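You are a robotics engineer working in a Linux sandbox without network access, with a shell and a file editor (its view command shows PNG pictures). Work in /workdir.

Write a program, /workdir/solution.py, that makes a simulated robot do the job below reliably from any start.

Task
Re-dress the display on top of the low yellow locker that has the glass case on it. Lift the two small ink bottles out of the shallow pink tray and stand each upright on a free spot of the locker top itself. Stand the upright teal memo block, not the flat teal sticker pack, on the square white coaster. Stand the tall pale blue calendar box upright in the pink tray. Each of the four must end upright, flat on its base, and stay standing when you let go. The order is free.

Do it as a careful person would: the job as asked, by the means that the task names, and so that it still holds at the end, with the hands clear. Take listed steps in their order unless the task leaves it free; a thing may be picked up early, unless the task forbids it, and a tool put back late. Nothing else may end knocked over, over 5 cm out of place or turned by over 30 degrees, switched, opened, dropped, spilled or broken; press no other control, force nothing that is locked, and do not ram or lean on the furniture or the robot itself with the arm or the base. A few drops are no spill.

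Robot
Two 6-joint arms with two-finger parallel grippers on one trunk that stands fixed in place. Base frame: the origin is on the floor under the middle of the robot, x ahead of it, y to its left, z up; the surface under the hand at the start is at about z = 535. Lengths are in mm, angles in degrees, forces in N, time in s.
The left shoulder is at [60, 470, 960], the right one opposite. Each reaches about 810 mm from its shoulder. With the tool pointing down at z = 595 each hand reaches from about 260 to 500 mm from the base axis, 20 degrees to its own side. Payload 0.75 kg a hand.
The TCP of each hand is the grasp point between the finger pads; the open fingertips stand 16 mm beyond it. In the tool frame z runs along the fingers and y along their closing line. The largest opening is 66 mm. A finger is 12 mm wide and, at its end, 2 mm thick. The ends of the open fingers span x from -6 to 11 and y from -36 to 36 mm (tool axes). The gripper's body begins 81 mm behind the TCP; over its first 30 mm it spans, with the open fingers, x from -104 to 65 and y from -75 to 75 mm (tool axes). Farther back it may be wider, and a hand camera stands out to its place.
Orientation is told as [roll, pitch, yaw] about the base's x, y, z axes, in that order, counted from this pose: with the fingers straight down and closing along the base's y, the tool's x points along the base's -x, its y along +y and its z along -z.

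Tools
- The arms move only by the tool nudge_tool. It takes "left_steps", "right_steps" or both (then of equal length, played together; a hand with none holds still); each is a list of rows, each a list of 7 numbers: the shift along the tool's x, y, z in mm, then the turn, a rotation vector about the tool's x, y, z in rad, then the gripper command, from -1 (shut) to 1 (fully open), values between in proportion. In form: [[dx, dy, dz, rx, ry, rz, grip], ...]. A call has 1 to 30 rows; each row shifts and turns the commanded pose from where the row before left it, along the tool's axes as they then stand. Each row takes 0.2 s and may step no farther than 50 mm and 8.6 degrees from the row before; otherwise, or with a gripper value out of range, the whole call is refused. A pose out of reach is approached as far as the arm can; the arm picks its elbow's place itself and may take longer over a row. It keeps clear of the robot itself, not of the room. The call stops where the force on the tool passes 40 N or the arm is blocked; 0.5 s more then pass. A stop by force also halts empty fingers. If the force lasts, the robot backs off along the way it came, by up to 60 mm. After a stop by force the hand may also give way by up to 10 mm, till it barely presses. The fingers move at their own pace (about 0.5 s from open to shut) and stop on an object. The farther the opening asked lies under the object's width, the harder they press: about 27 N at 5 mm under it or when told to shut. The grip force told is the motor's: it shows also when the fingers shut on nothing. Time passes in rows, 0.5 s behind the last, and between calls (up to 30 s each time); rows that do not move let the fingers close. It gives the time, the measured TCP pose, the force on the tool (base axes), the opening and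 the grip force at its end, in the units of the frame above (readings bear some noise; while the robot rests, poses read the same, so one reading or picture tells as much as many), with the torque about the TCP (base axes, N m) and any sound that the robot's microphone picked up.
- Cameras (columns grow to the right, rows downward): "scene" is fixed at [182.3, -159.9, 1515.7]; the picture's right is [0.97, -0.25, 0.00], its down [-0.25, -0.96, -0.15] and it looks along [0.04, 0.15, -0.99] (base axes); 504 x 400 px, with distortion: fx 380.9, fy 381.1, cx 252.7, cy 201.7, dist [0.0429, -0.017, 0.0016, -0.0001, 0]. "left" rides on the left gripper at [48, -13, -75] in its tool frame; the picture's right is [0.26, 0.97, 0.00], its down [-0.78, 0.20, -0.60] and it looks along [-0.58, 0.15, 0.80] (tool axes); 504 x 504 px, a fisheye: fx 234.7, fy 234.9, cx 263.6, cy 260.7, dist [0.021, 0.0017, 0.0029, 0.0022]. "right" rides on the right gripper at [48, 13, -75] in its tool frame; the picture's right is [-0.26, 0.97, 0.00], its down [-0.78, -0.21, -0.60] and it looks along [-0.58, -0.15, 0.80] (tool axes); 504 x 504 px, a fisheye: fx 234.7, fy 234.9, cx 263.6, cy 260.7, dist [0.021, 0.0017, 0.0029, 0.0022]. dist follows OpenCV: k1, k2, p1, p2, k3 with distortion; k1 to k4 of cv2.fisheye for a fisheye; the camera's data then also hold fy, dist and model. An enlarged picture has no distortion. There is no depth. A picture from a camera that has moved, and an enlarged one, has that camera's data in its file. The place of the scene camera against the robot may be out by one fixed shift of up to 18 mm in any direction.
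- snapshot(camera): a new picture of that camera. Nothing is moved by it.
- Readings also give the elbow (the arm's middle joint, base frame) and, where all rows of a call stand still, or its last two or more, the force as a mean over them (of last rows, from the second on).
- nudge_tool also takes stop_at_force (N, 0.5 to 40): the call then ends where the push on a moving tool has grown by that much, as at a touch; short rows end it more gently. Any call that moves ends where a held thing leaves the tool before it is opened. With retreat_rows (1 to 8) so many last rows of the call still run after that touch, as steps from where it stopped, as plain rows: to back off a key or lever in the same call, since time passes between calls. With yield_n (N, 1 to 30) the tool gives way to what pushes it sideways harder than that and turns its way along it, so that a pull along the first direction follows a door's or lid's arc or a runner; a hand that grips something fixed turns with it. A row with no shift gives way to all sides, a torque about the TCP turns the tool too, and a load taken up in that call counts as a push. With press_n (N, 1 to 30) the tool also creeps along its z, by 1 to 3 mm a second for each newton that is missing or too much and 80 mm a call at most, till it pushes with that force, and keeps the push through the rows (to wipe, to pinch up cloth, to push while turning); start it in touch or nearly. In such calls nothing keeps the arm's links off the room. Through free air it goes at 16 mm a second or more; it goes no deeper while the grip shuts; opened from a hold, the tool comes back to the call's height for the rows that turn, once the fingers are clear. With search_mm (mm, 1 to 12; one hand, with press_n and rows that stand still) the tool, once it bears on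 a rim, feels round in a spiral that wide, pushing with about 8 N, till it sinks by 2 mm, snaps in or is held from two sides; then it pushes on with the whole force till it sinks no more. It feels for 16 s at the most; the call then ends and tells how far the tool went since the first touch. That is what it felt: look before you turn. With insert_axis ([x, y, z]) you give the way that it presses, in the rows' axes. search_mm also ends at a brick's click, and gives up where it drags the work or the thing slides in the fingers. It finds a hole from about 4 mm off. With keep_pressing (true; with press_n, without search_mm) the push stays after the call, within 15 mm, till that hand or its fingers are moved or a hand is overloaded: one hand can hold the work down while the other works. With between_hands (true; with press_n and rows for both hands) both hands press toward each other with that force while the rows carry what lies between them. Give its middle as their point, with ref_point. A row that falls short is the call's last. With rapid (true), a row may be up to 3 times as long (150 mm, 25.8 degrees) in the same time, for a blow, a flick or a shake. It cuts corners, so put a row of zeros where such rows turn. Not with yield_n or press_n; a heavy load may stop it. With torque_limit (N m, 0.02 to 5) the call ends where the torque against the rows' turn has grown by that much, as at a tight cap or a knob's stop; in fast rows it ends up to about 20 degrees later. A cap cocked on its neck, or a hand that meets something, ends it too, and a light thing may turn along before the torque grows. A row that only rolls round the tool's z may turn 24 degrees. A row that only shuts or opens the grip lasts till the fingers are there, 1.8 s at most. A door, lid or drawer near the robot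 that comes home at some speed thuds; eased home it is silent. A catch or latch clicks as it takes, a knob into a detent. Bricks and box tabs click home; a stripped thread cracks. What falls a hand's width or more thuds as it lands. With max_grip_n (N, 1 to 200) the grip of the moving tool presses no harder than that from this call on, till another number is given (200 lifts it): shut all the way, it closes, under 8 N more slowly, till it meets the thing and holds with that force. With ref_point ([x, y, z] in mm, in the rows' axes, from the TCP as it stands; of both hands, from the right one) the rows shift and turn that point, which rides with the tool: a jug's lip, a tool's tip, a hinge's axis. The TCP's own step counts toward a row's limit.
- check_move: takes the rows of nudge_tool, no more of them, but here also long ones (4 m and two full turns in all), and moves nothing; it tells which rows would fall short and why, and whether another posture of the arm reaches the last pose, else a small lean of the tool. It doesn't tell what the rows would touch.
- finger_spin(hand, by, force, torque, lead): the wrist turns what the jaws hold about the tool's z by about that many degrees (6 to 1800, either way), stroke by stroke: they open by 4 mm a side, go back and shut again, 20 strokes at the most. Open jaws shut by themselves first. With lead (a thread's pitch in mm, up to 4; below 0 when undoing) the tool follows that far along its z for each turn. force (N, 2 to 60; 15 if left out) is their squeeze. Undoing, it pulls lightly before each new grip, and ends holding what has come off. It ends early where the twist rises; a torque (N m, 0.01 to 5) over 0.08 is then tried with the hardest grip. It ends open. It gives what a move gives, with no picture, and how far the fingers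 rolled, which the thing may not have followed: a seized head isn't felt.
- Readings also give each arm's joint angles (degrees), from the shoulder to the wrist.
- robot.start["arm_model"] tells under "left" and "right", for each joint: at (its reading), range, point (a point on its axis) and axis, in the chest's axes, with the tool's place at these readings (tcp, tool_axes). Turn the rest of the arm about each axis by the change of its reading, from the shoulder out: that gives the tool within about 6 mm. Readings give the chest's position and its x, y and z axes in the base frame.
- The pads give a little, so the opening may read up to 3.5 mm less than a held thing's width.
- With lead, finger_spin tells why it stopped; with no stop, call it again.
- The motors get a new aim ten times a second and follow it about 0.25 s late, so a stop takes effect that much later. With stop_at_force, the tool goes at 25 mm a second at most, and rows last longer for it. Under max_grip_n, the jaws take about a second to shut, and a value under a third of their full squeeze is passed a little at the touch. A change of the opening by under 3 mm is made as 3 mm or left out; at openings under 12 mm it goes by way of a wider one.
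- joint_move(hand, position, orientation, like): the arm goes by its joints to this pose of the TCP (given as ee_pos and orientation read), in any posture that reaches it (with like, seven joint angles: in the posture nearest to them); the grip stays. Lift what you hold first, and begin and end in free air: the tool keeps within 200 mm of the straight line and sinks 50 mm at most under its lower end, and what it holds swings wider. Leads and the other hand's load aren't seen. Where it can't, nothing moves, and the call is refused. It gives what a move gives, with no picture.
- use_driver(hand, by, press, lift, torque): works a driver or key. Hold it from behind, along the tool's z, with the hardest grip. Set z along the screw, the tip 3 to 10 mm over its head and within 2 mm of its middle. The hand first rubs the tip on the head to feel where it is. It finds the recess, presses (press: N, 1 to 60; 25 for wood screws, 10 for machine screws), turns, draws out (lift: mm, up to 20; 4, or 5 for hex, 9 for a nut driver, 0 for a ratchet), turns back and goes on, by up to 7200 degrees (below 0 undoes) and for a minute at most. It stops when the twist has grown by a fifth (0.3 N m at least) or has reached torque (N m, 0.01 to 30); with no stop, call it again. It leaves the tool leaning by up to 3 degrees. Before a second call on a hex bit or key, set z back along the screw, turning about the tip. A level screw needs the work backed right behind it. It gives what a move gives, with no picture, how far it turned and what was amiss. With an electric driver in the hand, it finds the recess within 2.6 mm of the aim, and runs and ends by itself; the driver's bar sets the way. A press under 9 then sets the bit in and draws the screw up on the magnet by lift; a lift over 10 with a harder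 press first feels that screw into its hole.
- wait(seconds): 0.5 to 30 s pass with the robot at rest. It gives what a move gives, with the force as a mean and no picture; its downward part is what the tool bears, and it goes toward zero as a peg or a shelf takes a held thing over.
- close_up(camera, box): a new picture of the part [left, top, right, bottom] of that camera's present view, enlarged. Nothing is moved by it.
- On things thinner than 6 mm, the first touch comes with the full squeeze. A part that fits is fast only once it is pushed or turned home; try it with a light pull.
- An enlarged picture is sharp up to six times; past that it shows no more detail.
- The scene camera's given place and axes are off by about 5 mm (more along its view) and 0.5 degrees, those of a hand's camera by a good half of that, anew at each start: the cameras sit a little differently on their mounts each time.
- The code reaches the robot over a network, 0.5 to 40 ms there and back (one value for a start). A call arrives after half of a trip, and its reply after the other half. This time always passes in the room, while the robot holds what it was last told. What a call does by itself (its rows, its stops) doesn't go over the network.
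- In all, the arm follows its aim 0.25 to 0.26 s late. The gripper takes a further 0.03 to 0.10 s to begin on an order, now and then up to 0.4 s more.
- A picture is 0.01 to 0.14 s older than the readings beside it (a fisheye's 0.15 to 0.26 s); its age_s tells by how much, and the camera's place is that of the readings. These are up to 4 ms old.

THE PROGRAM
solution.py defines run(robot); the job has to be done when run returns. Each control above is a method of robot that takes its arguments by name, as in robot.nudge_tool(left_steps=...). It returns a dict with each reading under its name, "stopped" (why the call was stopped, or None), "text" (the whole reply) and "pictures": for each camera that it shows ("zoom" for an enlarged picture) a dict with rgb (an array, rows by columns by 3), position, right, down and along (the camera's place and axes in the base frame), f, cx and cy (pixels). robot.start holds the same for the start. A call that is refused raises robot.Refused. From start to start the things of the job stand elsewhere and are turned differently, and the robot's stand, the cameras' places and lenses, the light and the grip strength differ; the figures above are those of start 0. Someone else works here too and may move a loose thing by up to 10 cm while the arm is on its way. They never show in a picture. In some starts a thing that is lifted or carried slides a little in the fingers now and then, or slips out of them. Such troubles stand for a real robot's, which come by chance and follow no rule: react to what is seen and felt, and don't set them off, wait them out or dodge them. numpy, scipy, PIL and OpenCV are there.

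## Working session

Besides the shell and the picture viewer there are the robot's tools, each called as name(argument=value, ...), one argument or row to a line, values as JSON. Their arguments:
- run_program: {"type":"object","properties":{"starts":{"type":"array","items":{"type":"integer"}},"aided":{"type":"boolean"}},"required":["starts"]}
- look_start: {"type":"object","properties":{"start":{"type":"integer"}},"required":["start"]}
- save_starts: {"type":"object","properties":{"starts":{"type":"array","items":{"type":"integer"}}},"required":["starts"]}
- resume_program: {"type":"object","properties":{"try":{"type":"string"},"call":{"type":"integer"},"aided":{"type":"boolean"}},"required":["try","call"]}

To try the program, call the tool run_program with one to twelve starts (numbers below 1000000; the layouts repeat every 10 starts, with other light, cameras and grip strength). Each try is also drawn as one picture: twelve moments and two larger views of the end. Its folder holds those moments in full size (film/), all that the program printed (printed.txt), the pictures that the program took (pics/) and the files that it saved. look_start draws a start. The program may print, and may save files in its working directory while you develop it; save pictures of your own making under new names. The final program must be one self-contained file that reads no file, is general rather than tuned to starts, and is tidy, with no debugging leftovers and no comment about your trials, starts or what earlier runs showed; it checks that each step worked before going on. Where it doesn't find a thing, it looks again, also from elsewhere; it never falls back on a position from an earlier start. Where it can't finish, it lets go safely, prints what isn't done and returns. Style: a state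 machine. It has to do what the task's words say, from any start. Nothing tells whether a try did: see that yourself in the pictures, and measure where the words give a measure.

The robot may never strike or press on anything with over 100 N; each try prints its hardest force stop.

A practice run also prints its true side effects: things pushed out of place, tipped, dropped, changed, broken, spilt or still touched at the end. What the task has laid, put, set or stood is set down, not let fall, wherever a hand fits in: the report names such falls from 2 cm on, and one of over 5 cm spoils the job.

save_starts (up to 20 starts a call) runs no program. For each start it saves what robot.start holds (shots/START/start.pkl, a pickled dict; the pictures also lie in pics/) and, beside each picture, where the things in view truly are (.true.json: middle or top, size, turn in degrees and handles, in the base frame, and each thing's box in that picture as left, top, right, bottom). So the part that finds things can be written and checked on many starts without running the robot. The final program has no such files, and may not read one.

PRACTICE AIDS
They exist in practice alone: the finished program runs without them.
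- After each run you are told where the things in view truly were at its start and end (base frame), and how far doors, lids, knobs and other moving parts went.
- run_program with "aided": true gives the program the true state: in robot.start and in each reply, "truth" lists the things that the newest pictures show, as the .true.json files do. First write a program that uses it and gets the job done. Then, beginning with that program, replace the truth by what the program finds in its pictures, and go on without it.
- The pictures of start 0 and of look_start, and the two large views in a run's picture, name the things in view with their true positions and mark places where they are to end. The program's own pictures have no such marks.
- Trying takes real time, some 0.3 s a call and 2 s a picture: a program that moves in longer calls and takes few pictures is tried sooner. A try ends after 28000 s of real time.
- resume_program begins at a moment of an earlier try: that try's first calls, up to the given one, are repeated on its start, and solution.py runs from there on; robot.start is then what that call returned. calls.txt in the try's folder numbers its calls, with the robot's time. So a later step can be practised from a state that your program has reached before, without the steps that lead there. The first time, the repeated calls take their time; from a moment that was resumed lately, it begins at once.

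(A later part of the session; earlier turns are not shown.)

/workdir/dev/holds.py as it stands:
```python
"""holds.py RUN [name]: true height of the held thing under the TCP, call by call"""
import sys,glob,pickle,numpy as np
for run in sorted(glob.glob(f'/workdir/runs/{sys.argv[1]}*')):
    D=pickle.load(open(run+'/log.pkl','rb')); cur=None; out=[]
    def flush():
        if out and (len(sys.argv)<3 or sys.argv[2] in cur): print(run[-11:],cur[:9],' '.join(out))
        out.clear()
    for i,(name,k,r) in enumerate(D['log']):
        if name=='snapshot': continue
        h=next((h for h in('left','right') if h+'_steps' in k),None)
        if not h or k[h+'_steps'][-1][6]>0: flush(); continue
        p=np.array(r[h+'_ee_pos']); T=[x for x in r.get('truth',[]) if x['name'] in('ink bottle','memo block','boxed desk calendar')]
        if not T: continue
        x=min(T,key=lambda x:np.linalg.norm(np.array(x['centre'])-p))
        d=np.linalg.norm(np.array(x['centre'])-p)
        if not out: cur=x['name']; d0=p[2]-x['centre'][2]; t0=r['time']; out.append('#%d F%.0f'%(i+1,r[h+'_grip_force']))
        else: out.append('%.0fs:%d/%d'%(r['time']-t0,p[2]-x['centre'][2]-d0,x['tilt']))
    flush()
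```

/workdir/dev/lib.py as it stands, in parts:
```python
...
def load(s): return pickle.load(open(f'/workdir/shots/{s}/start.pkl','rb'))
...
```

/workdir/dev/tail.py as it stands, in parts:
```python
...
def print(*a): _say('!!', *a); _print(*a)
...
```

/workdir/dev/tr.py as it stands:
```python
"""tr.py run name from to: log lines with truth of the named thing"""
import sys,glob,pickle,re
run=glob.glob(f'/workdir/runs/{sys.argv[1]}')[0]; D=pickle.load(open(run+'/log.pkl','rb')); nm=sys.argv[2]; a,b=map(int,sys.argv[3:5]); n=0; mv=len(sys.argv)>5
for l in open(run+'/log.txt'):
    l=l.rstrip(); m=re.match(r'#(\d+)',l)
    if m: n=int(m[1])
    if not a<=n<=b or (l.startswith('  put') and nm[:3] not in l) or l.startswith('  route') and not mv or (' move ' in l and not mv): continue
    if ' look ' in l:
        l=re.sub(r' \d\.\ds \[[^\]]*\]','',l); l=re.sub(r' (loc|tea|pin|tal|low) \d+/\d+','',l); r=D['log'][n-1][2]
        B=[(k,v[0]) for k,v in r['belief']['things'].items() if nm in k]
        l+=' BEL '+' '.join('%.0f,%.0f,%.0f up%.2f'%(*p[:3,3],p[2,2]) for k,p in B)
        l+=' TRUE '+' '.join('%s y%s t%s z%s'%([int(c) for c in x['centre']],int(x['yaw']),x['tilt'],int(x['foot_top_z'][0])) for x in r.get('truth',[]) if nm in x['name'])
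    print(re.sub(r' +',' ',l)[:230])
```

```bash
cd /workdir && export OMP_NUM_THREADS=1 OPENBLAS_NUM_THREADS=1; grep -n "pick memo" runs/011_start10/log.txt; python3 dev/tr.py 011_start10 memo 120 220 m | cut -c1-200 | head -90
```

```text
253:pick memo block 0.3s cost 3.9 left at [465.4 184.3 535.3] tool z [-0.04, -0.1, -0.99] q [-33.6  11.7  58.2  -8.6  42.1 -93.3]
305:pick memo block 0.0s cost 1000.0
306:pick memo block 0.0s cost 1000.0
314:pick memo block 0.0s cost 1000.0
315:pick memo block 0.0s cost 1000.0
323:pick memo block 0.0s cost 1000.0
324:pick memo block 0.0s cost 1000.0
332:pick memo block 0.0s cost 1000.0
333:pick memo block 0.0s cost 1000.0
#120 look r tra 100/19 coa 83/15 mem 94/47 cal 100/60 whi 63/43 hold [-25.7 0.2 82.3 0.2 163.1 -0.1] BEL 465,184,535 up1.00 TRUE [470, 173, 585] y67 t0 z535
== line_up
#121 move r 5 [ 358.2 -148. 653.2] err [ 1. -0.7 -2.6 0.1 -0. 0.3] F [ 13.1 15.7 -15.4] w 44.6
#122 move r 2 [ 358.2 -148. 643.6] err [ 0.7 0.4 3. 0.1 -0.3 0.2] F [ -9. -12.2 8.1] w 44.6
#123 move r 2 [ 358.2 -148. 643.6] err [ 0.4 1. -0.1 0. -0.2 -0.2] F [-10.9 -14.6 7.4] w 44.6
#124 look r tra 85/15 coa 44/23 mem 83/15 cal 100/60 whi 38/47 hold [-25.6 0.2 82.3 0.1 163.2 -0.1] BEL 465,184,535 up1.00 TRUE [470, 173, 585] y67 t0 z535
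#125 move r 2 [ 358.1 -148.1 643.6] err [-0.5 -1.4 -2.7 -0.2 0.4 -0. ] F [ 11.5 15.2 -15.7] w 44.6
#126 move r 2 [ 358.1 -148.1 643.6] err [ 0.3 -0.1 0.3 -0.1 0.2 -0.1] F [ 12.7 13.7 -14.6] w 44.6
#127 look r tra 100/15 coa 40/26 cal 100/60 whi 52/47 hold [-25.6 0.2 82.3 0.1 163.3 -0.2] BEL 465,184,535 up1.00 TRUE [470, 173, 585] y67 t0 z535
== set_down
#128 move r 3 [ 358.1 -148.4 631.6] err [ 0.7 -0.7 2.5 -0.1 -0.1 0.2] F [-10.9 -11. 9. ] w 44.6
#129 move r 2 [ 358.1 -148.4 631.6] err [ 0.9 -0.3 0.9 0.1 -0.2 0.1] F [ -7.8 -10.4 8.1] w 44.6
#130 move r 2 [ 358.1 -148.4 631.6] err [-0. 0.4 0.2 0.2 -0. -0.1] F [ -7.3 -10.7 7.9] w 44.6
#131 look r tra 100/15 coa 54/28 cal 100/60 whi 70/38 hold [-25.6 0.2 82.3 0.1 163.3 -0.2] BEL 465,184,535 up1.00 TRUE [470, 173, 585] y67 t0 z535
#132 move r 4 [ 358.3 -148.5 627.4] err [ 0.5 -0.2 0.3 0.3 -0. -0.1] F [-9.3 -9.9 8.2] w 44.6
#133 move r 4 [ 358.3 -148.5 623.7] err [-0.2 -0.4 0.4 -0.1 -0.1 0.1] F [ -8.5 -12.8 10.4] w 44.6
#134 move r 4 [ 358.3 -148.5 620.1] err [ 1.3 1.4 3.9 -0.1 -0. 0.5] F [-13.1 -16.4 20.2] w 44.6
== release
#136 move r 13 [ 351.7 -119.9 715.5] err [-0.9 -2.1 -3.1 -0.4 0.2 -0.6] F [-1.2 -3.7 -8.6] w 65.7
#137 look r tra 100/63 coa 100/89 mem 74/87 cal 100/100 whi 63/50 bla 70/45 BEL 465,184,535 up1.00 TRUE [470, 173, 585] y67 t0 z535
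== choose
pick memo block 0.3s cost 3.9 left at [465.4 184.3 535.3] tool z [-0.04, -0.1, -0.99] q [-33.6 11.7 58.2 -8.6 42.1 -93.3]
 route 0.0s [ 349. -123. 850.] [ 300. -450. 850.]
#139 move r 34 [ 300. -450. 850.] err [ 2.1 2. 1.5 1.3 -1.1 0.1] F [14.8 1.1 -4.3] w 65.7
== approach
 route 0.0s [470. 196. 852.] [470. 196. 738.]
#140 move l 24 [470.3 196.3 737.7] err [ -4.8 3.4 -11.3 0.7 1.3 -0. ] F [-10.8 6.9 6.6] w 66.0
#141 look l coa 100/68 mem 97/100 BEL 466,185,535 up1.00 TRUE [470, 173, 585] y67 t0 z535
#142 move l 10 [467.6 189.4 661.1] err [ 0.4 1.5 -0.6 -0. 0.4 0.2] F [-14.2 10.6 8.6] w 66.0
#143 move l 2 [467.6 189.4 661.1] err [ 0.7 -0.5 -0.9 -0.1 -0.2 -0.2] F [ 15.5 -9.3 -10.5] w 66.0
#144 move l 2 [467.6 189.4 661.1] err [-0.8 0.1 0.1 -0. -0.1 -0.2] F [ 17.9 -11.3 -11.4] w 66.0
#145 look l coa 100/34 mem 100/100 BEL 466,185,535 up1.00 TRUE [470, 173, 585] y67 t0 z535
#146 move l 8 [465.7 184.7 613.4] err [ 0.7 0.4 1.2 0.1 -0.2 0.1] F [-14.7 9.3 9.6] w 66.0
#147 move l 2 [465.7 184.7 613.4] err [ 0.7 -0.1 0.3 0.1 -0. 0.1] F [-13.1 10.1 9.2] w 66.0
#148 look l coa 100/15 mem 100/100 BEL 466,185,535 up1.00 TRUE [470, 173, 585] y67 t0 z535
== take
 put memo block [466.6 184.5 535.3] yaw 67 up 1.00
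== lift
#150 move l 6 [466.5 184.2 645.3] err [-1.5 0.1 -2.8 -0.1 0.3 -0.1] F [ 15.6 -8.9 -14.8] w 29.6
#151 move l 2 [466.5 184.2 645.3] err [-2.1 0.5 -1.7 -0. 0.4 -0.1] F [ 13.2 -8.6 -14.9] w 29.6
#152 move l 2 [466.5 184.2 645.3] err [-0.3 1.2 -0.5 0.4 0.1 0.3] F [-1.5 1. -9.8] w 29.6
#153 move l 2 [466.5 184.2 645.3] err [ 2.3 -0.2 1.4 0.1 -0.6 0. ] F [ 4.8 -3.1 -10.4] w 29.6
 put memo block [468.2 183.8 568.6] yaw 66 up 1.00
 put memo block [464.4 174.5 536.9] yaw 67 up 0.99
 put memo block [463.1 188.6 537.2] yaw 66 up 0.99
#154 look l coa 100/28 mem 100/50 hold [-14.2 7.8 108.2 -3.5 170. -7.8] BEL 462,190,538 up0.99 TRUE [473, 169, 589] y65 t1 z539
!! lift: the memo block slid in the fingers
== recover
== try_again
== lift
#156 move l 6 [468.9 183.3 680.4] err [-1.1 -0.3 -1.4 -0.1 0.2 -0.2] F [ 15.7 -10. -13.5] w 29.6
#157 move l 2 [468.9 183.3 680.4] err [-1.6 1. -0.8 0.3 0.4 0.1] F [ 6.8 -4.9 -10.8] w 29.6
#158 move l 2 [468.9 183.3 680.4] err [ 0.4 0.1 0.4 -0. -0.1 0. ] F [ 0. -0.5 -8.7] w 29.6
#159 look l coa 100/44 mem 100/54 hold [-12.1 8.1 107.9 -3.7 171.3 -8.1] BEL 462,187,572 up1.00 TRUE [474, 168, 623] y65 t1 z572
== carry
 route 0.0s [255. 105. 681.] [255. 105. 676.]
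#160 move l 7 [425.4 167.2 680.7] err [ 3.6 1. 1.2 -0.2 -0. 0.2] F [ 15.3 -11.5 -12.7] w 29.6
#161 look l coa 100/60 mem 100/54 hold [-11.2 8.1 107.7 -3.6 171.9 -8.1] BEL 423,170,574 up1.00 TRUE [434, 152, 624] y56 t2 z574
!! carry: the left arm stopped: stopped in row 5 (left hand): the held thing left the tool; the commanded pose is now the measured one
== recover
== back_off
 put memo block [397.9 158.2 535. ] yaw 50 up 1.00
#165 move l 11 [403.5 166.2 763.1] err [-0.6 0.2 -3.5 0.2 0.3 -0.2] F [ 11.6 -10.4 -9. ] w 65.7
 put memo block [455. 125. 535.] yaw -28 up 1.00
 put memo block [475. 115. 535.] yaw -28 up 1.00
 put memo block [450.1 156.9 550. ] yaw 64 up 0.00
#166 look l coa 100/100 mem 13/95 BEL 419,147,535 up1.00 TRUE [497, 126, 550] y63 t90 z535
== survey
 route 0.0s [402. 167. 850.] [300. 450. 850.]
#167 move l 21 [300. 450. 850.] err [ 1.3 -0.5 2.5 -0.7 -0.9 0.1] F [12.7 -2.7 -4.6] w 65.7
 put memo block [538.3 110. 550. ] yaw 60 up 0.00
#168 look s tra 93/89 coa 100/100 mem 85/87 cal 100/66 whi 75/65 bla 72/90 BEL 535,115,550 up-0.00 TRUE [497, 126, 550] y63 t90 z535
== choose
pick memo block 0.0s cost 1000.0
pick memo block 0.0s cost 1000.0
!! No safe grasp for the memo block as it stands.
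== finish
#169 look s tra 92/87 coa 100/100 mem 85/87 cal 100/66 whi 75/65 bla 71/86 BEL 535,115,550 up-0.00 TRUE [497, 126, 550] y63 t90 z535
== survey
 put memo block [538.3 110. 550. ] yaw 60 up 0.00
#170 look s tra 95/87 coa 100/100 mem 85/87 cal 100/66 whi 75/65 bla 73/86 BEL 535,115,550 up-0.00 TRUE [497, 126, 550] y63 t90 z535
== choose
pick memo block 0.0s cost 1000.0
pick memo block 0.0s cost 1000.0
!! No safe grasp for the memo block as it stands.
== finish
#171 look s tra 95/87 coa 100/100 mem 82/87 cal 100/66 whi 75/65 bla 76/86 BEL 535,115,550 up-0.00 TRUE [497, 126, 550] y63 t90 z535
== survey
 put memo block [538.3 110. 550. ] yaw 60 up 0.00
#172 look s tra 95/87 coa 100/100 mem 88/87 cal 100/66 whi 75/65 bla 74/88 BEL 536,115,550 up-0.00 TRUE [497, 126, 550] y63 t90 z535
```

```bash
cd /workdir && export OMP_NUM_THREADS=1 OPENBLAS_NUM_THREADS=1; ls runs | tr '\n' ' '; echo; grep -c "left the tool" runs/*/printed.txt | grep -v ":0"; grep -c "slid" runs/*/printed.txt | grep -v ":0"; python3 - <<'E'
import pickle
D=pickle.load(open('runs/011_start10/log.pkl','rb'))
for i in (30,32,33,34,35,159,161,162,163):
    n,k,r=D['log'][i]
    h='right' if i<100 else 'left'
    print(i+1,n,r.get('stopped'),r.get('time'),r.get(h+'_ee_pos'),r.get(h+'_gripper_width'),[(x['centre'],x['yaw'],x['tilt']) for x in r.get('truth',[]) if x['name']==('ink bottle' if i<100 else 'memo block')])
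print(D['log'][32][2].keys())
E
```

```text
002_start0 005_start1 005_start3 005_start8 006_start1 007_start1 008_start1 008_start3 008_start4 008_start8 009_start3 010_start0 010_start14 010_start2 010_start3 010_start5 010_start6 010_start7 010_start9 011_start10 011_start11 011_start12 011_start13 011_start15 011_start16 011_start17 011_start18 011_start28 011_start3 011_start5 011_start9 
runs/011_start10/printed.txt:2
runs/011_start10/printed.txt:2
runs/011_start17/printed.txt:1
31 nudge_tool None 81.6 [435.3, -186.2, 602.2] 41.3 [([375.0, -190.0, 567.0], -166.0, 0), ([435.0, -183.0, 594.0], 179.0, 0)]
33 nudge_tool stopped in row 8 (right hand): the held thing left the tool; the commanded pose is now the measured one 85.6 [449.8, -233.1, 606.4] 0.0 [([375.0, -190.0, 567.0], -166.0, 0), ([448.0, -284.0, 552.0], -166.0, 90)]
34 nudge_tool None 86.9 [449.9, -232.9, 606.4] 0.0 [([375.0, -190.0, 567.0], -166.0, 0), ([448.0, -284.0, 552.0], -166.0, 90)]
35 nudge_tool None 88.6 [449.9, -232.7, 606.5] 65.9 [([375.0, -190.0, 567.0], -166.0, 0), ([448.0, -284.0, 552.0], -166.0, 90)]
36 nudge_tool None 91.7 [446.5, -242.3, 681.6] 65.9 [([375.0, -190.0, 567.0], -166.0, 0), ([448.0, -284.0, 552.0], -166.0, 90)]
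160 nudge_tool None 303.7 [435.5, 157.8, 673.7] 29.6 [([434.0, 152.0, 624.0], 56.0, 2)]
162 nudge_tool stopped in row 5 (left hand): the held thing left the tool; the commanded pose is now the measured one 305.8 [408.0, 146.0, 675.3] 0.0 [([497.0, 126.0, 550.0], 63.0, 90)]
163 nudge_tool None 307.1 [408.0, 146.0, 675.3] 0.0 [([497.0, 126.0, 550.0], 63.0, 90)]
164 nudge_tool None 308.9 [408.1, 146.1, 675.3] 65.7 [([497.0, 126.0, 550.0], 63.0, 90)]
dict_keys(['stopped', 'time', 'left_ee_pos', 'left_orientation', 'left_ft_force', 'left_wrist_torque', 'left_gripper_width', 'left_grip_force', 'left_joint angles', 'left_elbow', 'right_ee_pos', 'right_orientation', 'right_ft_force', 'right_wrist_torque', 'right_gripper_width', 'right_grip_force', 'right_joint angles', 'right_elbow', "right joints allow a turn about the tool's z of", 'chest position', 'chest axes', 'stopped in row 8 (right hand)', 'truth', 'pictures'])
```

View /workdir/runs/011_start10/film.png

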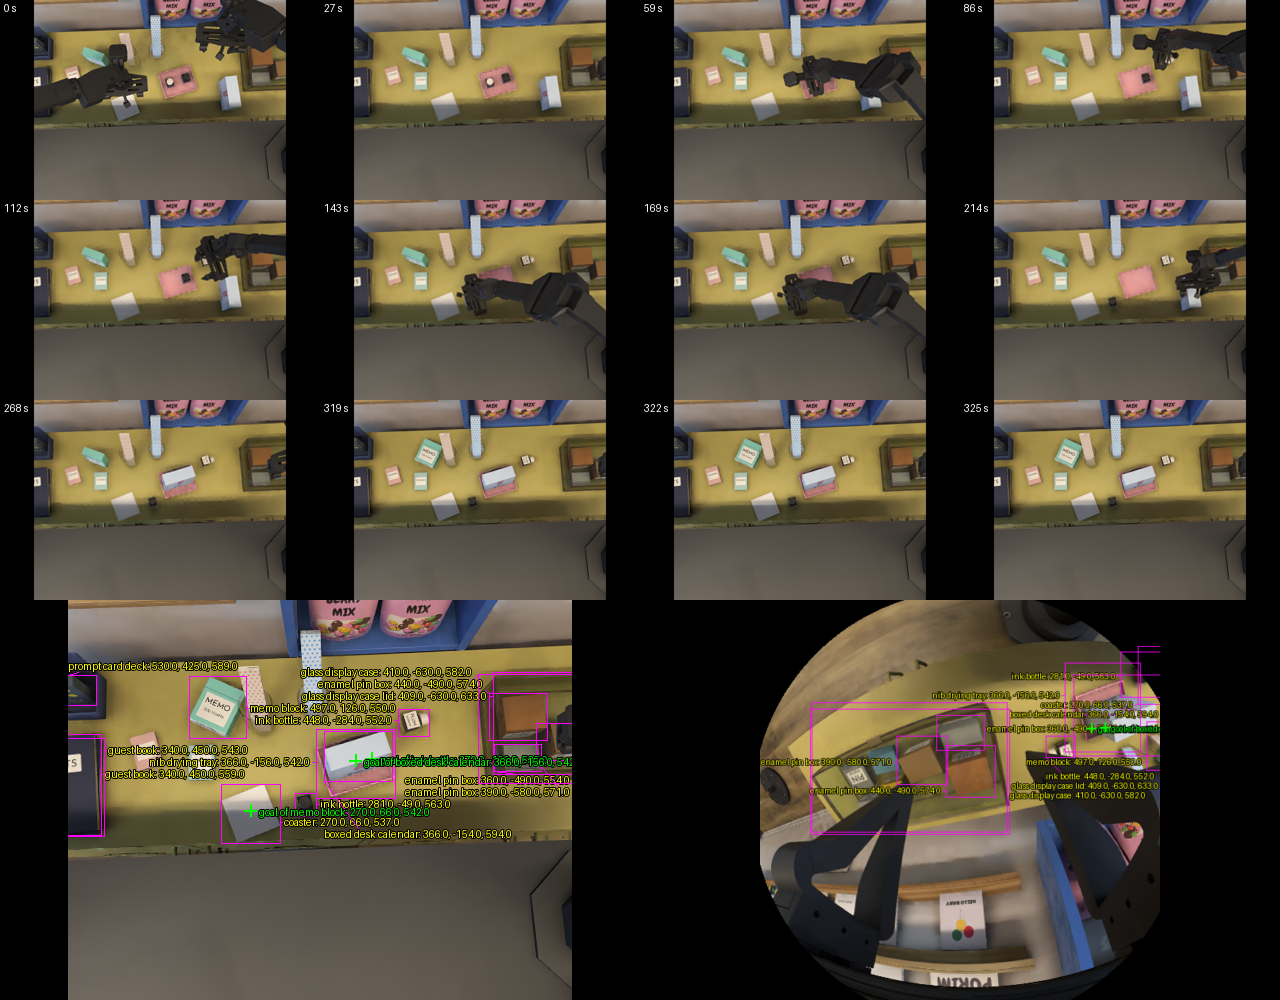

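```bash
cd /workdir && export OMP_NUM_THREADS=1 OPENBLAS_NUM_THREADS=1; cat dev/show2.py; cat dev/est.py; cat dev/dbg.py; python3 - <<'E'
import pickle,cv2,numpy as np
D=pickle.load(open('runs/011_start10/log.pkl','rb'))
a=D['log'][36][2]['pictures']['right']['rgb'][:,:,::-1]
b=D['log'][39][2]['pictures']['scene']['rgb'][:,:,::-1]
A=cv2.resize(a,None,fx=1.4,fy=1.4,interpolation=cv2.INTER_CUBIC)
B=cv2.resize(b[70:170,290:390],(705,705),interpolation=cv2.INTER_CUBIC)
cv2.imwrite('view/o.png',np.hstack([A[:705],B]))
E
```

```text
"""show2.py run name call[:colour][@x,y,size] ...  overlays of replayed beliefs (est.pkl)"""
exec(open('/workdir/dev/env.py').read())
run=glob.glob(f'/workdir/runs/{sys.argv[1]}')[0]; D=pickle.load(open(run+'/log.pkl','rb')); T={t.name:t for t in make_things()}; ims=[]
R=[q for q in pickle.load(open('/workdir/dev/est.pkl','rb')) if q['run']==run.split('/')[-1]]
SZ=int(os.environ.get('SZ',440))
for a in sys.argv[2:]:
    a,_,crop=a.partition('@'); n,_,col=a.partition(':'); name,k,r=D['log'][int(n)-1]
    Q=[q for q in R if q['n']==int(n)]
    v=View(r['pictures'][k['camera']]); v.pose=Q[0]['view']
    x0,y0,sz=map(int,crop.split(',')) if crop else (0,0,504); f=SZ/sz
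    src=np.uint8(255*v.colours[col][...,None].repeat(3,2)) if col else np.uint8(255*(v.rgb[:,:,::-1]/255)**.75)
    im=cv2.resize(src[y0:y0+sz,x0:x0+sz],None,fx=f,fy=f,interpolation=cv2.INTER_CUBIC)
    for q in Q:
        for s in T[q['name']].shown:
            P,o,rim=s.outline(q['pose'],v.eye); u,w=v.project(P[rim])
            for p,z in zip(u,w):
                if abs(p)<1e4 and abs(z)<1e4: cv2.circle(im,(int((p-x0+.5)*f),int((z-y0+.5)*f)),1,(0,0,255) if q['s']>=.5 else (255,0,255),-1)
    cv2.putText(im,a,(5,18),0,.55,(0,255,0),1); ims.append(im)
sheet(ims,int(os.environ.get('COLS',3)))
"""est.py RUNGLOB [-v]: replay the estimator on logged runs and compare with truth"""
exec(open('/workdir/dev/env.py').read())
import re,multiprocessing as mp
cv2.setNumThreads(1)
def events(run):
    """{call number: [events before that call's look]} from log.txt"""
    E={}; state=thing=base=arm=None; n=0; held=False; prev=None
    for l in open(run+'/log.txt'):
        m=re.match(r'#(\d+)',l)
        if m: n=int(m[1])
        if l.startswith('pick') and ' at ' in l:
            m2=re.match(r'pick (.*) \d+\.\ds cost \S+ (\w+)',l); thing,arm=m2[1],m2[2]; base=BASES[thing]
        if l.startswith('=='): prev,state=state,l.split()[1]
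        if m and ' look ' in l:
            ev=E.setdefault(n,{}); h='hold' in l
            if h and not held: ev['attach']=(arm,thing)
            if held and not h: ev['detach']=arm
            held=h
            ev['state']=state; ev['thing']=thing
            ev['doubted']=base if state=='carry' and base!='locker' else thing if state in('approach','release','recover') else None
            ev['all']=state in('survey','finish')
    return E
def truth_of(name,T,p):
    c=[x for x in T if NAMES.get(x['name'],'?') in name and 'glass' not in name]
    return min(c,key=lambda x:np.linalg.norm(np.array(x['centre'])-p)) if c else None
def one(run):
    D=pickle.load(open(run+'/log.pkl','rb')); w=World(Fake(D['start'])); cams={c.name:c for c in [w.scene,*w.arms]}; E=events(run); L=D['log']; out=[]; rec=[]
    puts=[]; put0=w.put
    grip=1
    for i,(name,k,r) in enumerate(L):
        n=i+1
        if name!='snapshot':
            for a in w.arms: a.take(r)
            for h in HANDS:
                if h+'_steps' in k:
                    g=k[h+'_steps'][-1][6]; nxt=next((E[j] for j in sorted(E) if j>n),{})
                    if g<0 and 'attach' in nxt and not cams[h].load: w.attach(cams[h],w.things[nxt['attach'][1]]); w.things[nxt['attach'][1]].handled=True
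                    if g>.9 and cams[h].load: w.detach(cams[h])
            continue
        ev=E[n]; cam=cams[k['camera']]; old={t:(t.pose.copy() if t.known else None) for t in w.things.values()}
        w.robot.snapshot=lambda camera:r
        if 'args' in r: ev['all'],ev['doubted']=r['args']
        t0=time.process_time()
        w.look(cam,w.things.values() if ev['all'] else (),w.things.get(ev['doubted']))
        dt=time.process_time()-t0
        T=r.get('truth',[]); ref=[(t,truth_of(t.name,T,t.pose[:3,3])) for t in (w.things['tray'],w.things['coaster']) if t.known]
        ref=[(t,x) for t,x in ref if x]
        if not ref: continue
        for t in w.known:
            x=truth_of(t.name,T,t.pose[:3,3])
            if not x or not t.size: continue
            b,y=min(ref,key=lambda q:np.linalg.norm(q[0].pose[:3,3]-t.pose[:3,3]))
            c=placed(t.pose,np.array([[0,0,t.size[2]/2]]))[0]
            e=c-x['centre']; e[:2]-=b.pose[:2,3]-y['centre'][:2]
            ey=((yawof(t.pose)-x['yaw'])-(yawof(b.pose)-y['yaw']+45)%90+45+90)%180-90
            tilt=np.degrees(np.arccos(min(1,t.pose[2,2])))
            rec.append(dict(run=run.split('/')[-1],n=n,name=t.name,state=ev['state'],focus=ev['thing']==t.name,held=bool(w.holder(t)),e=e,ey=ey,tilt=tilt,ttilt=x['tilt'],s=t.sighting,v=t.visible,cam=cam.name,dt=dt,
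                            jump=old[t] is not None and not w.holder(t) and offset(old[t],t.pose)>12,pose=t.pose,view=cam.pose@cam.mount))
    return rec
def line(q): return '%s #%d %s %s%s e%s yaw %.0f tilt %.0f/%.0f sight %d/%d%s'%(q['run'][1:].replace('_start','s'),q['n'],q['state'],q['name'][:5],'*' if q['held'] else '',np.round(q['e']).astype(int),q['ey'],q['tilt'],q['ttilt'],100*q['s'],100*q['v'],' JUMP' if q['jump'] else '')
if __name__=='__main__':
    runs=[r for a in sys.argv[1:] if a[0]!='-' for r in sorted(glob.glob(f'/workdir/runs/{a}'))]
    with mp.Pool(2) as p: R=sum(p.map(one,runs,1),[])
    pickle.dump(R,open('/workdir/dev/est.pkl','wb'))
    print('mean look time %.2f'%np.mean([q['dt'] for q in R]))
    for kind in ('white','black','calen','memo'):
        for held in (False,True):
            Q=[q for q in R if q['name'].startswith(kind) and q['held']==held and q['focus'] and q['cam']!='scene' and q['state'] not in('survey','finish')]
            if not Q: continue
            P=lambda a:np.percentile(a,[50,90,100]).round(1)
            print(kind,'held' if held else 'free',len(Q),'xy',P([np.hypot(*q['e'][:2]) for q in Q]),'z',P([abs(q['e'][2]) for q in Q]),'yaw',P([abs(q['ey']) for q in Q]),'tilt',P([abs(q['tilt']-q['ttilt']) for q in Q]),'sight',np.percentile([100*q['s'] for q in Q],[0,10,50]).round(),'vis',np.percentile([100*q['v'] for q in Q],[0,10,50]).round())
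    bad=[q for q in R if q['jump'] or (q['focus'] and q['cam']!='scene' and q['state'] not in('survey','finish') and (np.linalg.norm(q['e'])>7 or abs(q['ey'])>10 or abs(q['tilt']-q['ttilt'])>5 or q['s']<.5 or q['v']<.15))]
    print(len(bad),'bad')
    for q in bad[:60 if '-v' in sys.argv else 0]: print(line(q))
"""dbg.py run call...: print searches of the replay at these calls"""
src=open('/workdir/dev/est.py').read().split("if __name__")[0]; exec(src)
IM=[]; want=set(map(int,sys.argv[2:])); N=[0]; D6=np.array([1,1,1,57,57,57])
_look=World.look; _retry=World.retry; _search=World.search
def look(w,*a):
    import inspect; N[0]=inspect.stack()[1].frame.f_locals['n']
    if N[0]>max(want): sys.exit()
    _look(w,*a)
    if N[0] in want: print('#',N[0],*['hold %s %d/%d'%(difference(np.eye(4),inverse(x.load.hold))*D6,100*x.load.sighting,100*x.load.visible) for x in w.arms if x.load])
def search(w,v,t):
    if N[0] in want: print('  search',t.name,'%d/%d'%(100*t.sighting,100*t.visible),difference(np.eye(4),inverse(t.hold))*D6 if w.holder(t) else '')
    return _search(w,v,t)
def retry(w,c,v,t,p,tot):
    f=w.fit; res=[]
    def fit(*a):
        r=f(*a); res.append((t.sighting,t.visible,t.pose)); N[0] in want and t.size and IM.append(drawn(w,v,.87,gamma=.75)) ; sheet(IM[:6],3) if IM else 0; return r
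    w.fit=fit; r=_retry(w,c,v,t,p,tot); del w.fit
    sh=(lambda p:difference(np.eye(4),inverse(p)@c.pose)*D6) if w.holder(t) else lambda p:np.r_[p[:3,3],yawof(p),p[2,2]]
    if N[0] in want: print('   retry',sh(p),'->',sh(res[0][2]),'%d/%d'%(100*res[0][0],100*res[0][1]),r is not None)
    return r
World.look,World.search,World.retry=look,search,retry
one(glob.glob('/workdir/runs/'+sys.argv[1])[0])
```

View /workdir/view/o.png

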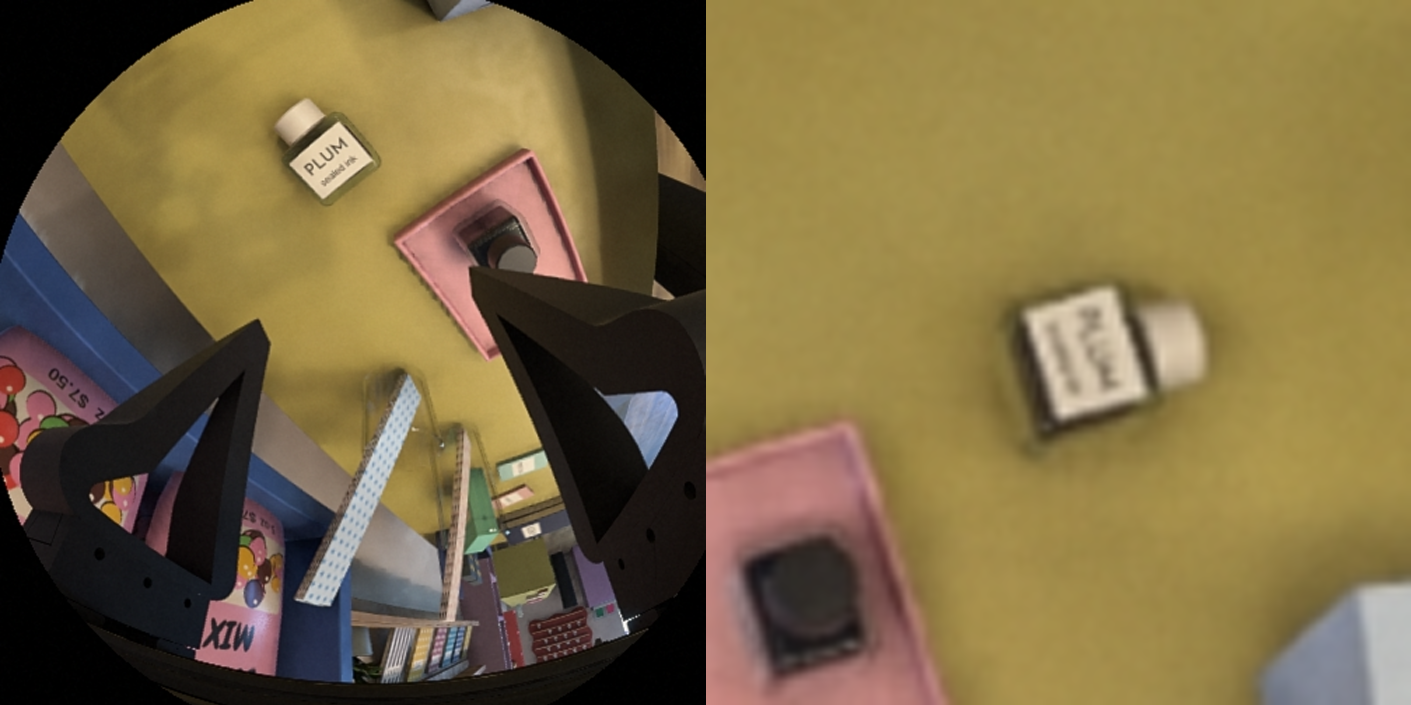

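```bash
cd /workdir && export OMP_NUM_THREADS=1 OPENBLAS_NUM_THREADS=1; python3 dev/rep.py 011 | grep -v picks | cut -c1-200; for s in 5 9 16 15 17 13; do echo "--- $s"; grep -n -B3 -A6 '^!!' runs/011_start$s/log.txt | grep -v "  put \| move " | sed 's/ [0-9.]*s \[[^]]*\]//' | cut -c1-190 | head -12; done
```

```text
011_start10 | 175 calls | mem (157,-175) y43 z550 t90 | box (2,-1) y1 z594 t0 | bot [281. -49. 563.] t0 | bot [ 448. -284.  552.] t90
     #32 !! carry: the right arm stopped: stopped in row 8 (right hand): the held thing left the tool; the commanded pose is now the measured one
     #70 !! set_down: the black-capped bottle slid in the fingers
     #154 !! lift: the memo block slid in the fingers
     #161 !! carry: the left arm stopped: stopped in row 5 (left hand): the held thing left the tool; the commanded pose is now the measured one
     #168 !! No safe grasp for the memo block as it stands.
     #170 !! No safe grasp for the memo block as it stands.
     #172 !! No safe grasp for the memo block as it stands.
     #174 !! No safe grasp for the memo block as it stands.
     #175 !! Not done: the memo block does not stand on the coaster.
011_start11 | 199 calls | mem (1,-3) y0 z589 t0 | box (1,-3) y0 z594 t0 | bot [ 344. -336.  563.] t0 | bot [ 342. -224.  563.] t0
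011_start12 | 171 calls | mem (1,0) y0 z589 t0 | box (4,0) y1 z594 t0 | bot [ 456. -168.  563.] t0 | bot [ 502. -264.  563.] t0
011_start13 | 186 calls | mem (0,4) y3 z589 t0 | box (-0,-2) y-1 z594 t0 | bot [ 468. -326.  563.] t0 | bot [ 341. -328.  563.] t0
     #9 !! approach: there is no clear way for the right hand
011_start15 | 197 calls | mem (-2,-1) y1 z589 t0 | box (1,-1) y0 z594 t0 | bot [ 437. -195.  563.] t0 | bot [ 473. -341.  563.] t0
     #62 !! carry: the black-capped bottle is not seen where it should be
011_start16 | 203 calls | mem (2,-3) y1 z589 t0 | box (1,-1) y0 z594 t0 | bot [275. -25. 563.] t0 | bot [ 436. -212.  563.] t0
     #83 !! lift: the black-capped bottle is not seen where it should be
011_start17 | 185 calls | mem (-1,3) y0 z589 t0 | box (-3,-1) y0 z594 t0 | bot [ 454. -342.  563.] t0 | bot [ 326. -119.  563.] t0
     #64 !! lift: the black-capped bottle slid in the fingers
011_start18 | 180 calls | mem (-0,-1) y0 z589 t0 | box (-0,0) y0 z594 t0 | bot [ 432. -221.  563.] t0 | bot [ 304. -316.  563.] t0
011_start28 | 132 calls | mem (-284,7) y0 z585 t0 | box (-2,0) y0 z594 t0 | bot [ 432. -238.  563.] t0 | bot [ 303. -321.  563.] t0
     #124 !! No safe grasp for the memo block as it stands.
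     #127 !! No safe grasp for the memo block as it stands.
     #129 !! No safe grasp for the memo block as it stands.
     #131 !! No safe grasp for the memo block as it stands.
     #132 !! Not done: the memo block does not stand on the coaster.
011_start3 | 184 calls | mem (0,-1) y0 z589 t0 | box (-0,-2) y0 z594 t0 | bot [ 468. -315.  563.] t0 | bot [ 328. -313.  563.] t0
011_start5 | 212 calls | mem (1,-1) y0 z589 t0 | box (0,-1) y1 z594 t0 | bot [ 483. -229.  563.] t0 | bot [ 463. -351.  563.] t0
     #146 !! carry: the calendar box is not seen where it should be
011_start9 | 225 calls | mem (-1,-0) y44 z589 t0 | box (2,2) y0 z594 t0 | bot [ 343. -339.  563.] t0 | bot [ 390. -225.  563.] t0
     #68 !! lift: the black-capped bottle is not seen where it should be
--- 5
211-#146 look r mem 60/12 cal 47/80 tea 60/19 pin 33/23 tal 92/38 low 100/22 hold [  18.1   -3.    81.7   -0.  -167.7   -0.6]
212:!! carry: the calendar box is not seen where it should be
213-== recover
214-== try_again
215-== lift
217-#148 look r mem 60/12 cal 89/74 tea 60/19 pin 33/23 tal 92/38 low 100/22 hold [   9.1   -2.2   87.6    0.9 -172.7   -0.6]
218-== carry
--- 9
108-#68 look r tra 96/56 coa 100/52 whi 92/31 bla 100/14 hold [ -15.     0.3   32.2 -176.     0.3  -37.6]
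109:!! lift: the black-capped bottle is not seen where it should be
110-== recover
111-== try_again
112-== lift
--- 16
135-#83 look r tra 100/58 bla 100/13 tal 100/25 hold [   5.8   -0.    31.2   -0.6 -168.3    0. ]
136:!! lift: the black-capped bottle is not seen where it should be
137-== recover
138-== try_again
139-== lift
--- 15
104-#62 look r tra 100/45 cal 91/48 bla 14/15 tea 18/42 pin 18/61 hold [ -7.7   0.6  41.2   0.2 168.3   0.3]
105:!! carry: the black-capped bottle is not seen where it should be
106-== recover
107-== back_off
111-#66 look r loc 63/20 tra 100/86 coa 100/76 mem 85/50 cal 100/66 bla 90/52 tea 57/100 pin 38/100 tal 100/30
--- 17
112-#64 look r loc 87/18 tra 78/50 coa 50/52 whi 61/77 bla 90/50 hold [  -6.     0.5   55.3 -126.2  126.2   -2.5]
113:!! lift: the black-capped bottle slid in the fingers
114-== recover
115-== try_again
116-== lift
118-#67 look r loc 79/25 tra 80/54 coa 93/42 whi 60/79 bla 87/54 hold [  -5.9    0.6   55.3 -126.4  126.1   -2.6]
119-== carry
--- 13
28-  route [300. 450. 850.]
30-== approach
31:!! approach: there is no clear way for the right hand
32-== recover
33-== back_off
35-#11 look r loc 62/33 tra 82/72 coa 100/36 cal 100/44 whi 71/79 bla 85/61
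36-== survey
37-#12 look s loc 96/45 tra 87/100 coa 100/100 mem 72/100 cal 92/100 whi 73/93 bla 81/61 tea 100/100 pin 76/100 tal 100/94 low 100/77
```

```bash
cd /workdir && export OMP_NUM_THREADS=1 OPENBLAS_NUM_THREADS=1; python3 dev/holds.py 011_start15 ink; python3 dev/holds.py 011_start17 ink;python3 dev/holds.py 011_start5 boxed; sed -n 95,112p runs/011_start15/log.txt | cut -c1-200; sed -n 15,45p runs/011_start13/log.txt | cut -c1-200; cat dev/show.py | head -30
```

```text
011_start15 ink bottl #12 F27 2s:0/0 3s:0/0 5s:0/0 6s:0/0 10s:0/0 13s:0/1 15s:-1/1 18s:0/1 21s:0/1 23s:0/1 26s:0/1 28s:0/2 29s:0/2 30s:-1/2 32s:0/2 34s:0/3 35s:0/2 37s:0/3 38s:0/3 40s:0/3 42s:0/3 44s:0/3
011_start15 ink bottl #57 F27 2s:0/0 3s:0/0 6s:27/1 10s:28/1
011_start15 ink bottl #86 F27 2s:0/0 3s:0/1 5s:0/0 9s:0/0 14s:0/1 18s:0/1 20s:0/1 22s:0/1 23s:0/1 25s:0/0 26s:0/1 27s:0/1 29s:0/1 30s:0/1 32s:0/1 34s:0/1 35s:0/1 36s:0/1 38s:0/1 40s:0/1
011_start17 ink bottl #29 F33 2s:0/0 3s:0/0 6s:0/0 9s:0/1 11s:0/1 13s:0/1 14s:0/1 16s:0/1 18s:0/1 20s:0/1 22s:0/1
011_start17 ink bottl #60 F33 2s:20/18 3s:20/18 5s:19/18 8s:20/18 10s:20/19 13s:20/15 16s:19/11 21s:19/6 26s:19/2 30s:19/3 33s:18/2 35s:19/5 36s:20/4 37s:20/4 41s:19/5 43s:20/4 47s:19/4 48s:18/2
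/011_start5 boxed des #140 F25 2s:0/0 5s:0/1 7s:0/2 10s:0/2 13s:0/4 16s:0/5 19s:0/0 20s:0/1 21s:0/1 23s:0/1 25s:0/0 27s:0/1 28s:0/1 30s:0/0
#58  move r 5 [295.4 -89.2 608.9] err [ 0.2 -0.2 -2.5 -0.2  0.  -0. ] F [  8.5  13.3 -15.3] w 34.2
#59  move r 2 [295.4 -89.2 608.9] err [-0.4 -0.6 -0.5 -0.2  0.1 -0. ] F [  8.8  13.4 -14.4] w 34.2
#60 look r 0.3s [-11.6   5.7   3.3  -2.1  -1.1  -0.5] tra 100/52 coa 100/28 mem 55/22 cal 100/44 bla 93/34 tea 57/100 pin 11/100 hold [ -7.8   0.4  41.3   0.3 168.3   0.4]
== carry
  route 0.4s [294. -89. 609.] [ 455. -164.  609.] [ 470. -235.  609.]
#61  move r 7 [ 334.2 -107.8  609. ] err [-0.5 -1.   0.4  0.1  0.2 -0. ] F [-4.  -4.5 -6.7] w 24.6
  put black-capped bottle [ 340.1 -115.8  555.1] yaw 102 up 0.98 
  put black-capped bottle [ 334.  -123.5  545.8] yaw 99 up 1.00 
  put black-capped bottle [ 327.8 -130.7  539.6] yaw 99 up 0.94 
#62 look r 2.5s [-11.7   6.3   3.4  -2.3  -0.8  -0.1] tra 100/45 cal 91/48 bla 14/15 tea 18/42 pin 18/61 hold [ -7.7   0.6  41.2   0.2 168.3   0.3]
!! carry: the black-capped bottle is not seen where it should be
== recover
== back_off
  put black-capped bottle [ 335.1 -106.7  539. ] yaw 99 up 1.00 
#65  move r 11 [333.8 -90.1 689.9] err [-0.3 -1.3 -2.4 -0.2 -0.  -0. ] F [  9.   11.5 -11.6] w 66.1
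  put pink sticker pack [396.4 349.  535.1] yaw 105 up 1.00 
#66 look r 0.5s [-11.1   5.4   3.7  -2.1  -0.9  -0.7] loc 63/20 tra 100/86 coa 100/76 mem 85/50 cal 100/66 bla 90/52 tea 57/100 pin 38/100 tal 100/30
== survey
  put white-capped bottle [351. -81. 539.] yaw 96 up 1.00 
  put black-capped bottle [282. -87. 539.] yaw 96 up 1.00 
  put black-capped bottle [282. -84. 539.] yaw 180 up 1.00 
  put black-capped bottle [285. -84. 539.] yaw 168 up 1.00 
#5 look r 2.1s [-13.2  -3.   -2.2  -1.6  -2.2   3. ] loc 82/36 tra 97/100 coa 100/60 cal 100/80 whi 81/86 bla 76/68 tea 87/30 low 100/52
  route 0.0s [ 325. -105.  850.] [ 300. -450.  850.]
#6  move r 22 [ 300. -450.  850.] err [-0.9  2.2  0.5  1.1 -1.  -0.4] F [11.4  1.5 -4.6] w 66.0
  route 0.0s [340. 150. 852.] [340. 150. 790.]
#7  move l 19 [340. 150. 790.] err [-1.4  3.6 -6.6  0.9  0.7 -0. ] F [ 3.7 -3.7  5.4] w 66.0
  put memo block [545. 265. 535.] yaw 128 up 1.00 
#8 look l 1.0s [-11.2   1.1   6.1   1.6   0.9  -3.4] loc 85/22 tra 88/72 coa 100/71 mem 100/100 cal 100/12 whi 69/81 bla 90/70 tea 100/100 pin 87/30 tal 100/38
== choose
pick white-capped bottle 0.9s cost 22.6 right at [352.8 -81.2 539. ] tool z [0.5, 0.06, -0.87] q [ 61.1  11.6  74.9 -68.7  24.2 -58.5]
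  route 0.0s [327. 155. 850.] [300. 450. 850.]
#9  move l 19 [300. 450. 850.] err [-0.6 -3.1  1.4 -0.9 -0.4 -0.1] F [14.1 -2.8 -3.6] w 66.0
== approach
!! approach: there is no clear way for the right hand
== recover
== back_off
  put white-capped bottle [352.7 -81.3 538.9] yaw 97 up 1.00 
#11 look r 0.6s [-10.4  -5.4   2.1  -1.8  -0.2   3.4] loc 62/33 tra 82/72 coa 100/36 cal 100/44 whi 71/79 bla 85/61
== survey
#12 look s 0.2s [ 5.3 -2.5  3.4  0.3 -0.1 -0. ] loc 96/45 tra 87/100 coa 100/100 mem 72/100 cal 92/100 whi 73/93 bla 81/61 tea 100/100 pin 76/100 tal 100/94 low 100/77
== choose
pick white-capped bottle 0.8s cost 24.4 right at [353.  -80.9 538.9] tool z [0.21, 0.02, -0.98] q [ 55.8  11.   67.4 -19.4  26.1  69.6]
== approach
  route 0.0s [327. -84. 855.] [327. -84. 697.]
#13  move r 27 [327.2 -83.9 697.2] err [-5.8 -5.8 -9.4 -1.4  1.   0.7] F [-7.  -9.5  7.7] w 66.0
#14 look r 0.4s [-11.8  -2.7  -2.4  -1.5  -1.8   3.4] loc 72/25 tra 97/93 coa 100/47 cal 100/42 whi 88/81 bla 95/52 low 100/58
#15  move r 10 [342.9 -82.1 621.8] err [ 2.1 -0.9 -0.8  0.1 -0.1 -0.4] F [-6.3 -8.6  8.5] w 66.0
#16  move r 2 [342.9 -82.1 621.8] err [ 0.7  1.  -0.2  0.1  0.   0. ] F [  7.1   9.6 -10.9] w 66.0
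"""show.py run call[:colour][@x,y,size] ...  overlays of logged beliefs"""
exec(open('/workdir/dev/env.py').read())
run=glob.glob(f'/workdir/runs/{sys.argv[1]}*')[0]; D=pickle.load(open(run+'/log.pkl','rb')); T={t.name:t for t in make_things()}; ims=[]
SZ=int(os.environ.get('SZ',500))
for a in sys.argv[2:]:
    if a=='chart':
        seen,bare=D['chart']; im=np.zeros(seen.shape+(3,),np.uint8); im[seen>0]=(0,160,160); im[bare<.5*seen]=(0,0,255)
        ims.append(cv2.resize(im[::-1,::-1],None,fx=SZ/350,fy=SZ/350,interpolation=cv2.INTER_NEAREST)); continue
    a,_,crop=a.partition('@'); n,_,col=a.partition(':'); name,k,r=D['log'][int(n)-1]
    v=View(r['pictures'][k['camera']]); v.pose=r['belief']['view']
    x0,y0,sz=map(int,crop.split(',')) if crop else (0,0,504); f=SZ/sz
    src=np.uint8(255*v.colours[col][...,None].repeat(3,2)) if col else np.uint8(255*(v.rgb[:,:,::-1]/255)**.75)
    im=cv2.resize(src[y0:y0+sz,x0:x0+sz],None,fx=f,fy=f,interpolation=cv2.INTER_CUBIC)
    for nm,(pose,sg) in r['belief']['things'].items():
        for s in T[nm].shown:
            P,o,rim=s.outline(pose,v.eye); u,w=v.project(P[rim])
            for p,q in zip(u,w):
                if abs(p)<1e4 and abs(q)<1e4: cv2.circle(im,(int((p-x0+.5)*f),int((q-y0+.5)*f)),1,(0,0,255) if sg>=.5 else (255,0,255),-1)
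    cv2.putText(im,a,(5,18),0,.55,(0,255,0),1); ims.append(im)
sheet(ims,int(os.environ.get('COLS',3)))
```

```bash
cd /workdir && export OMP_NUM_THREADS=1 OPENBLAS_NUM_THREADS=1; cat > dev/moves.py <<'E'
"""moves.py RUN: things that truly moved while no hand was shut"""
import sys,glob,pickle,numpy as np
for run in sorted(glob.glob(f'/workdir/runs/{sys.argv[1]}*')):
    D=pickle.load(open(run+'/log.pkl','rb')); last={}; 
    for i,(name,k,r) in enumerate(D['log']):
        if name=='snapshot': continue
        h=next((h for h in('left','right') if h+'_steps' in k),None)
        if not h: continue
        p=np.array(r[h+'_ee_pos']); shut=k[h+'_steps'][-1][6]<0
        T={}
        for x in r.get('truth',[]): T.setdefault(x['name'],[]).append(x)
        for n,X in T.items():
            if n in last and len(last[n])==len(X):
                for x in X:
                    y=min(last[n],key=lambda y:np.linalg.norm(np.subtract(x['centre'],y['centre'])))
                    d=np.linalg.norm(np.subtract(x['centre'],y['centre']))
                    if d>5 and not (shut and np.linalg.norm(np.array(x['centre'])-p)<70) and np.linalg.norm(np.subtract(x['centre'],y['centre']))<130: print(run[-11:],'#%d'%(i+1),n,y['centre'],'->',x['centre'],y['yaw'],x['yaw'],x['tilt'],'hand',p.round(),shut)
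            if len(X)>=len(last.get(n,[])): last[n]=X
E
python3 dev/moves.py 01 | cut -c1-190
```

```text
Traceback (most recent call last):
  File "/workdir/dev/moves.py", line 15, in <module>
    y=min(last[n],key=lambda y:np.linalg.norm(np.subtract(x['centre'],y['centre'])))
  File "/workdir/dev/moves.py", line 15, in <lambda>
    y=min(last[n],key=lambda y:np.linalg.norm(np.subtract(x['centre'],y['centre'])))
                                                          ~^^^^^^^^^^
KeyError: 'centre'
```

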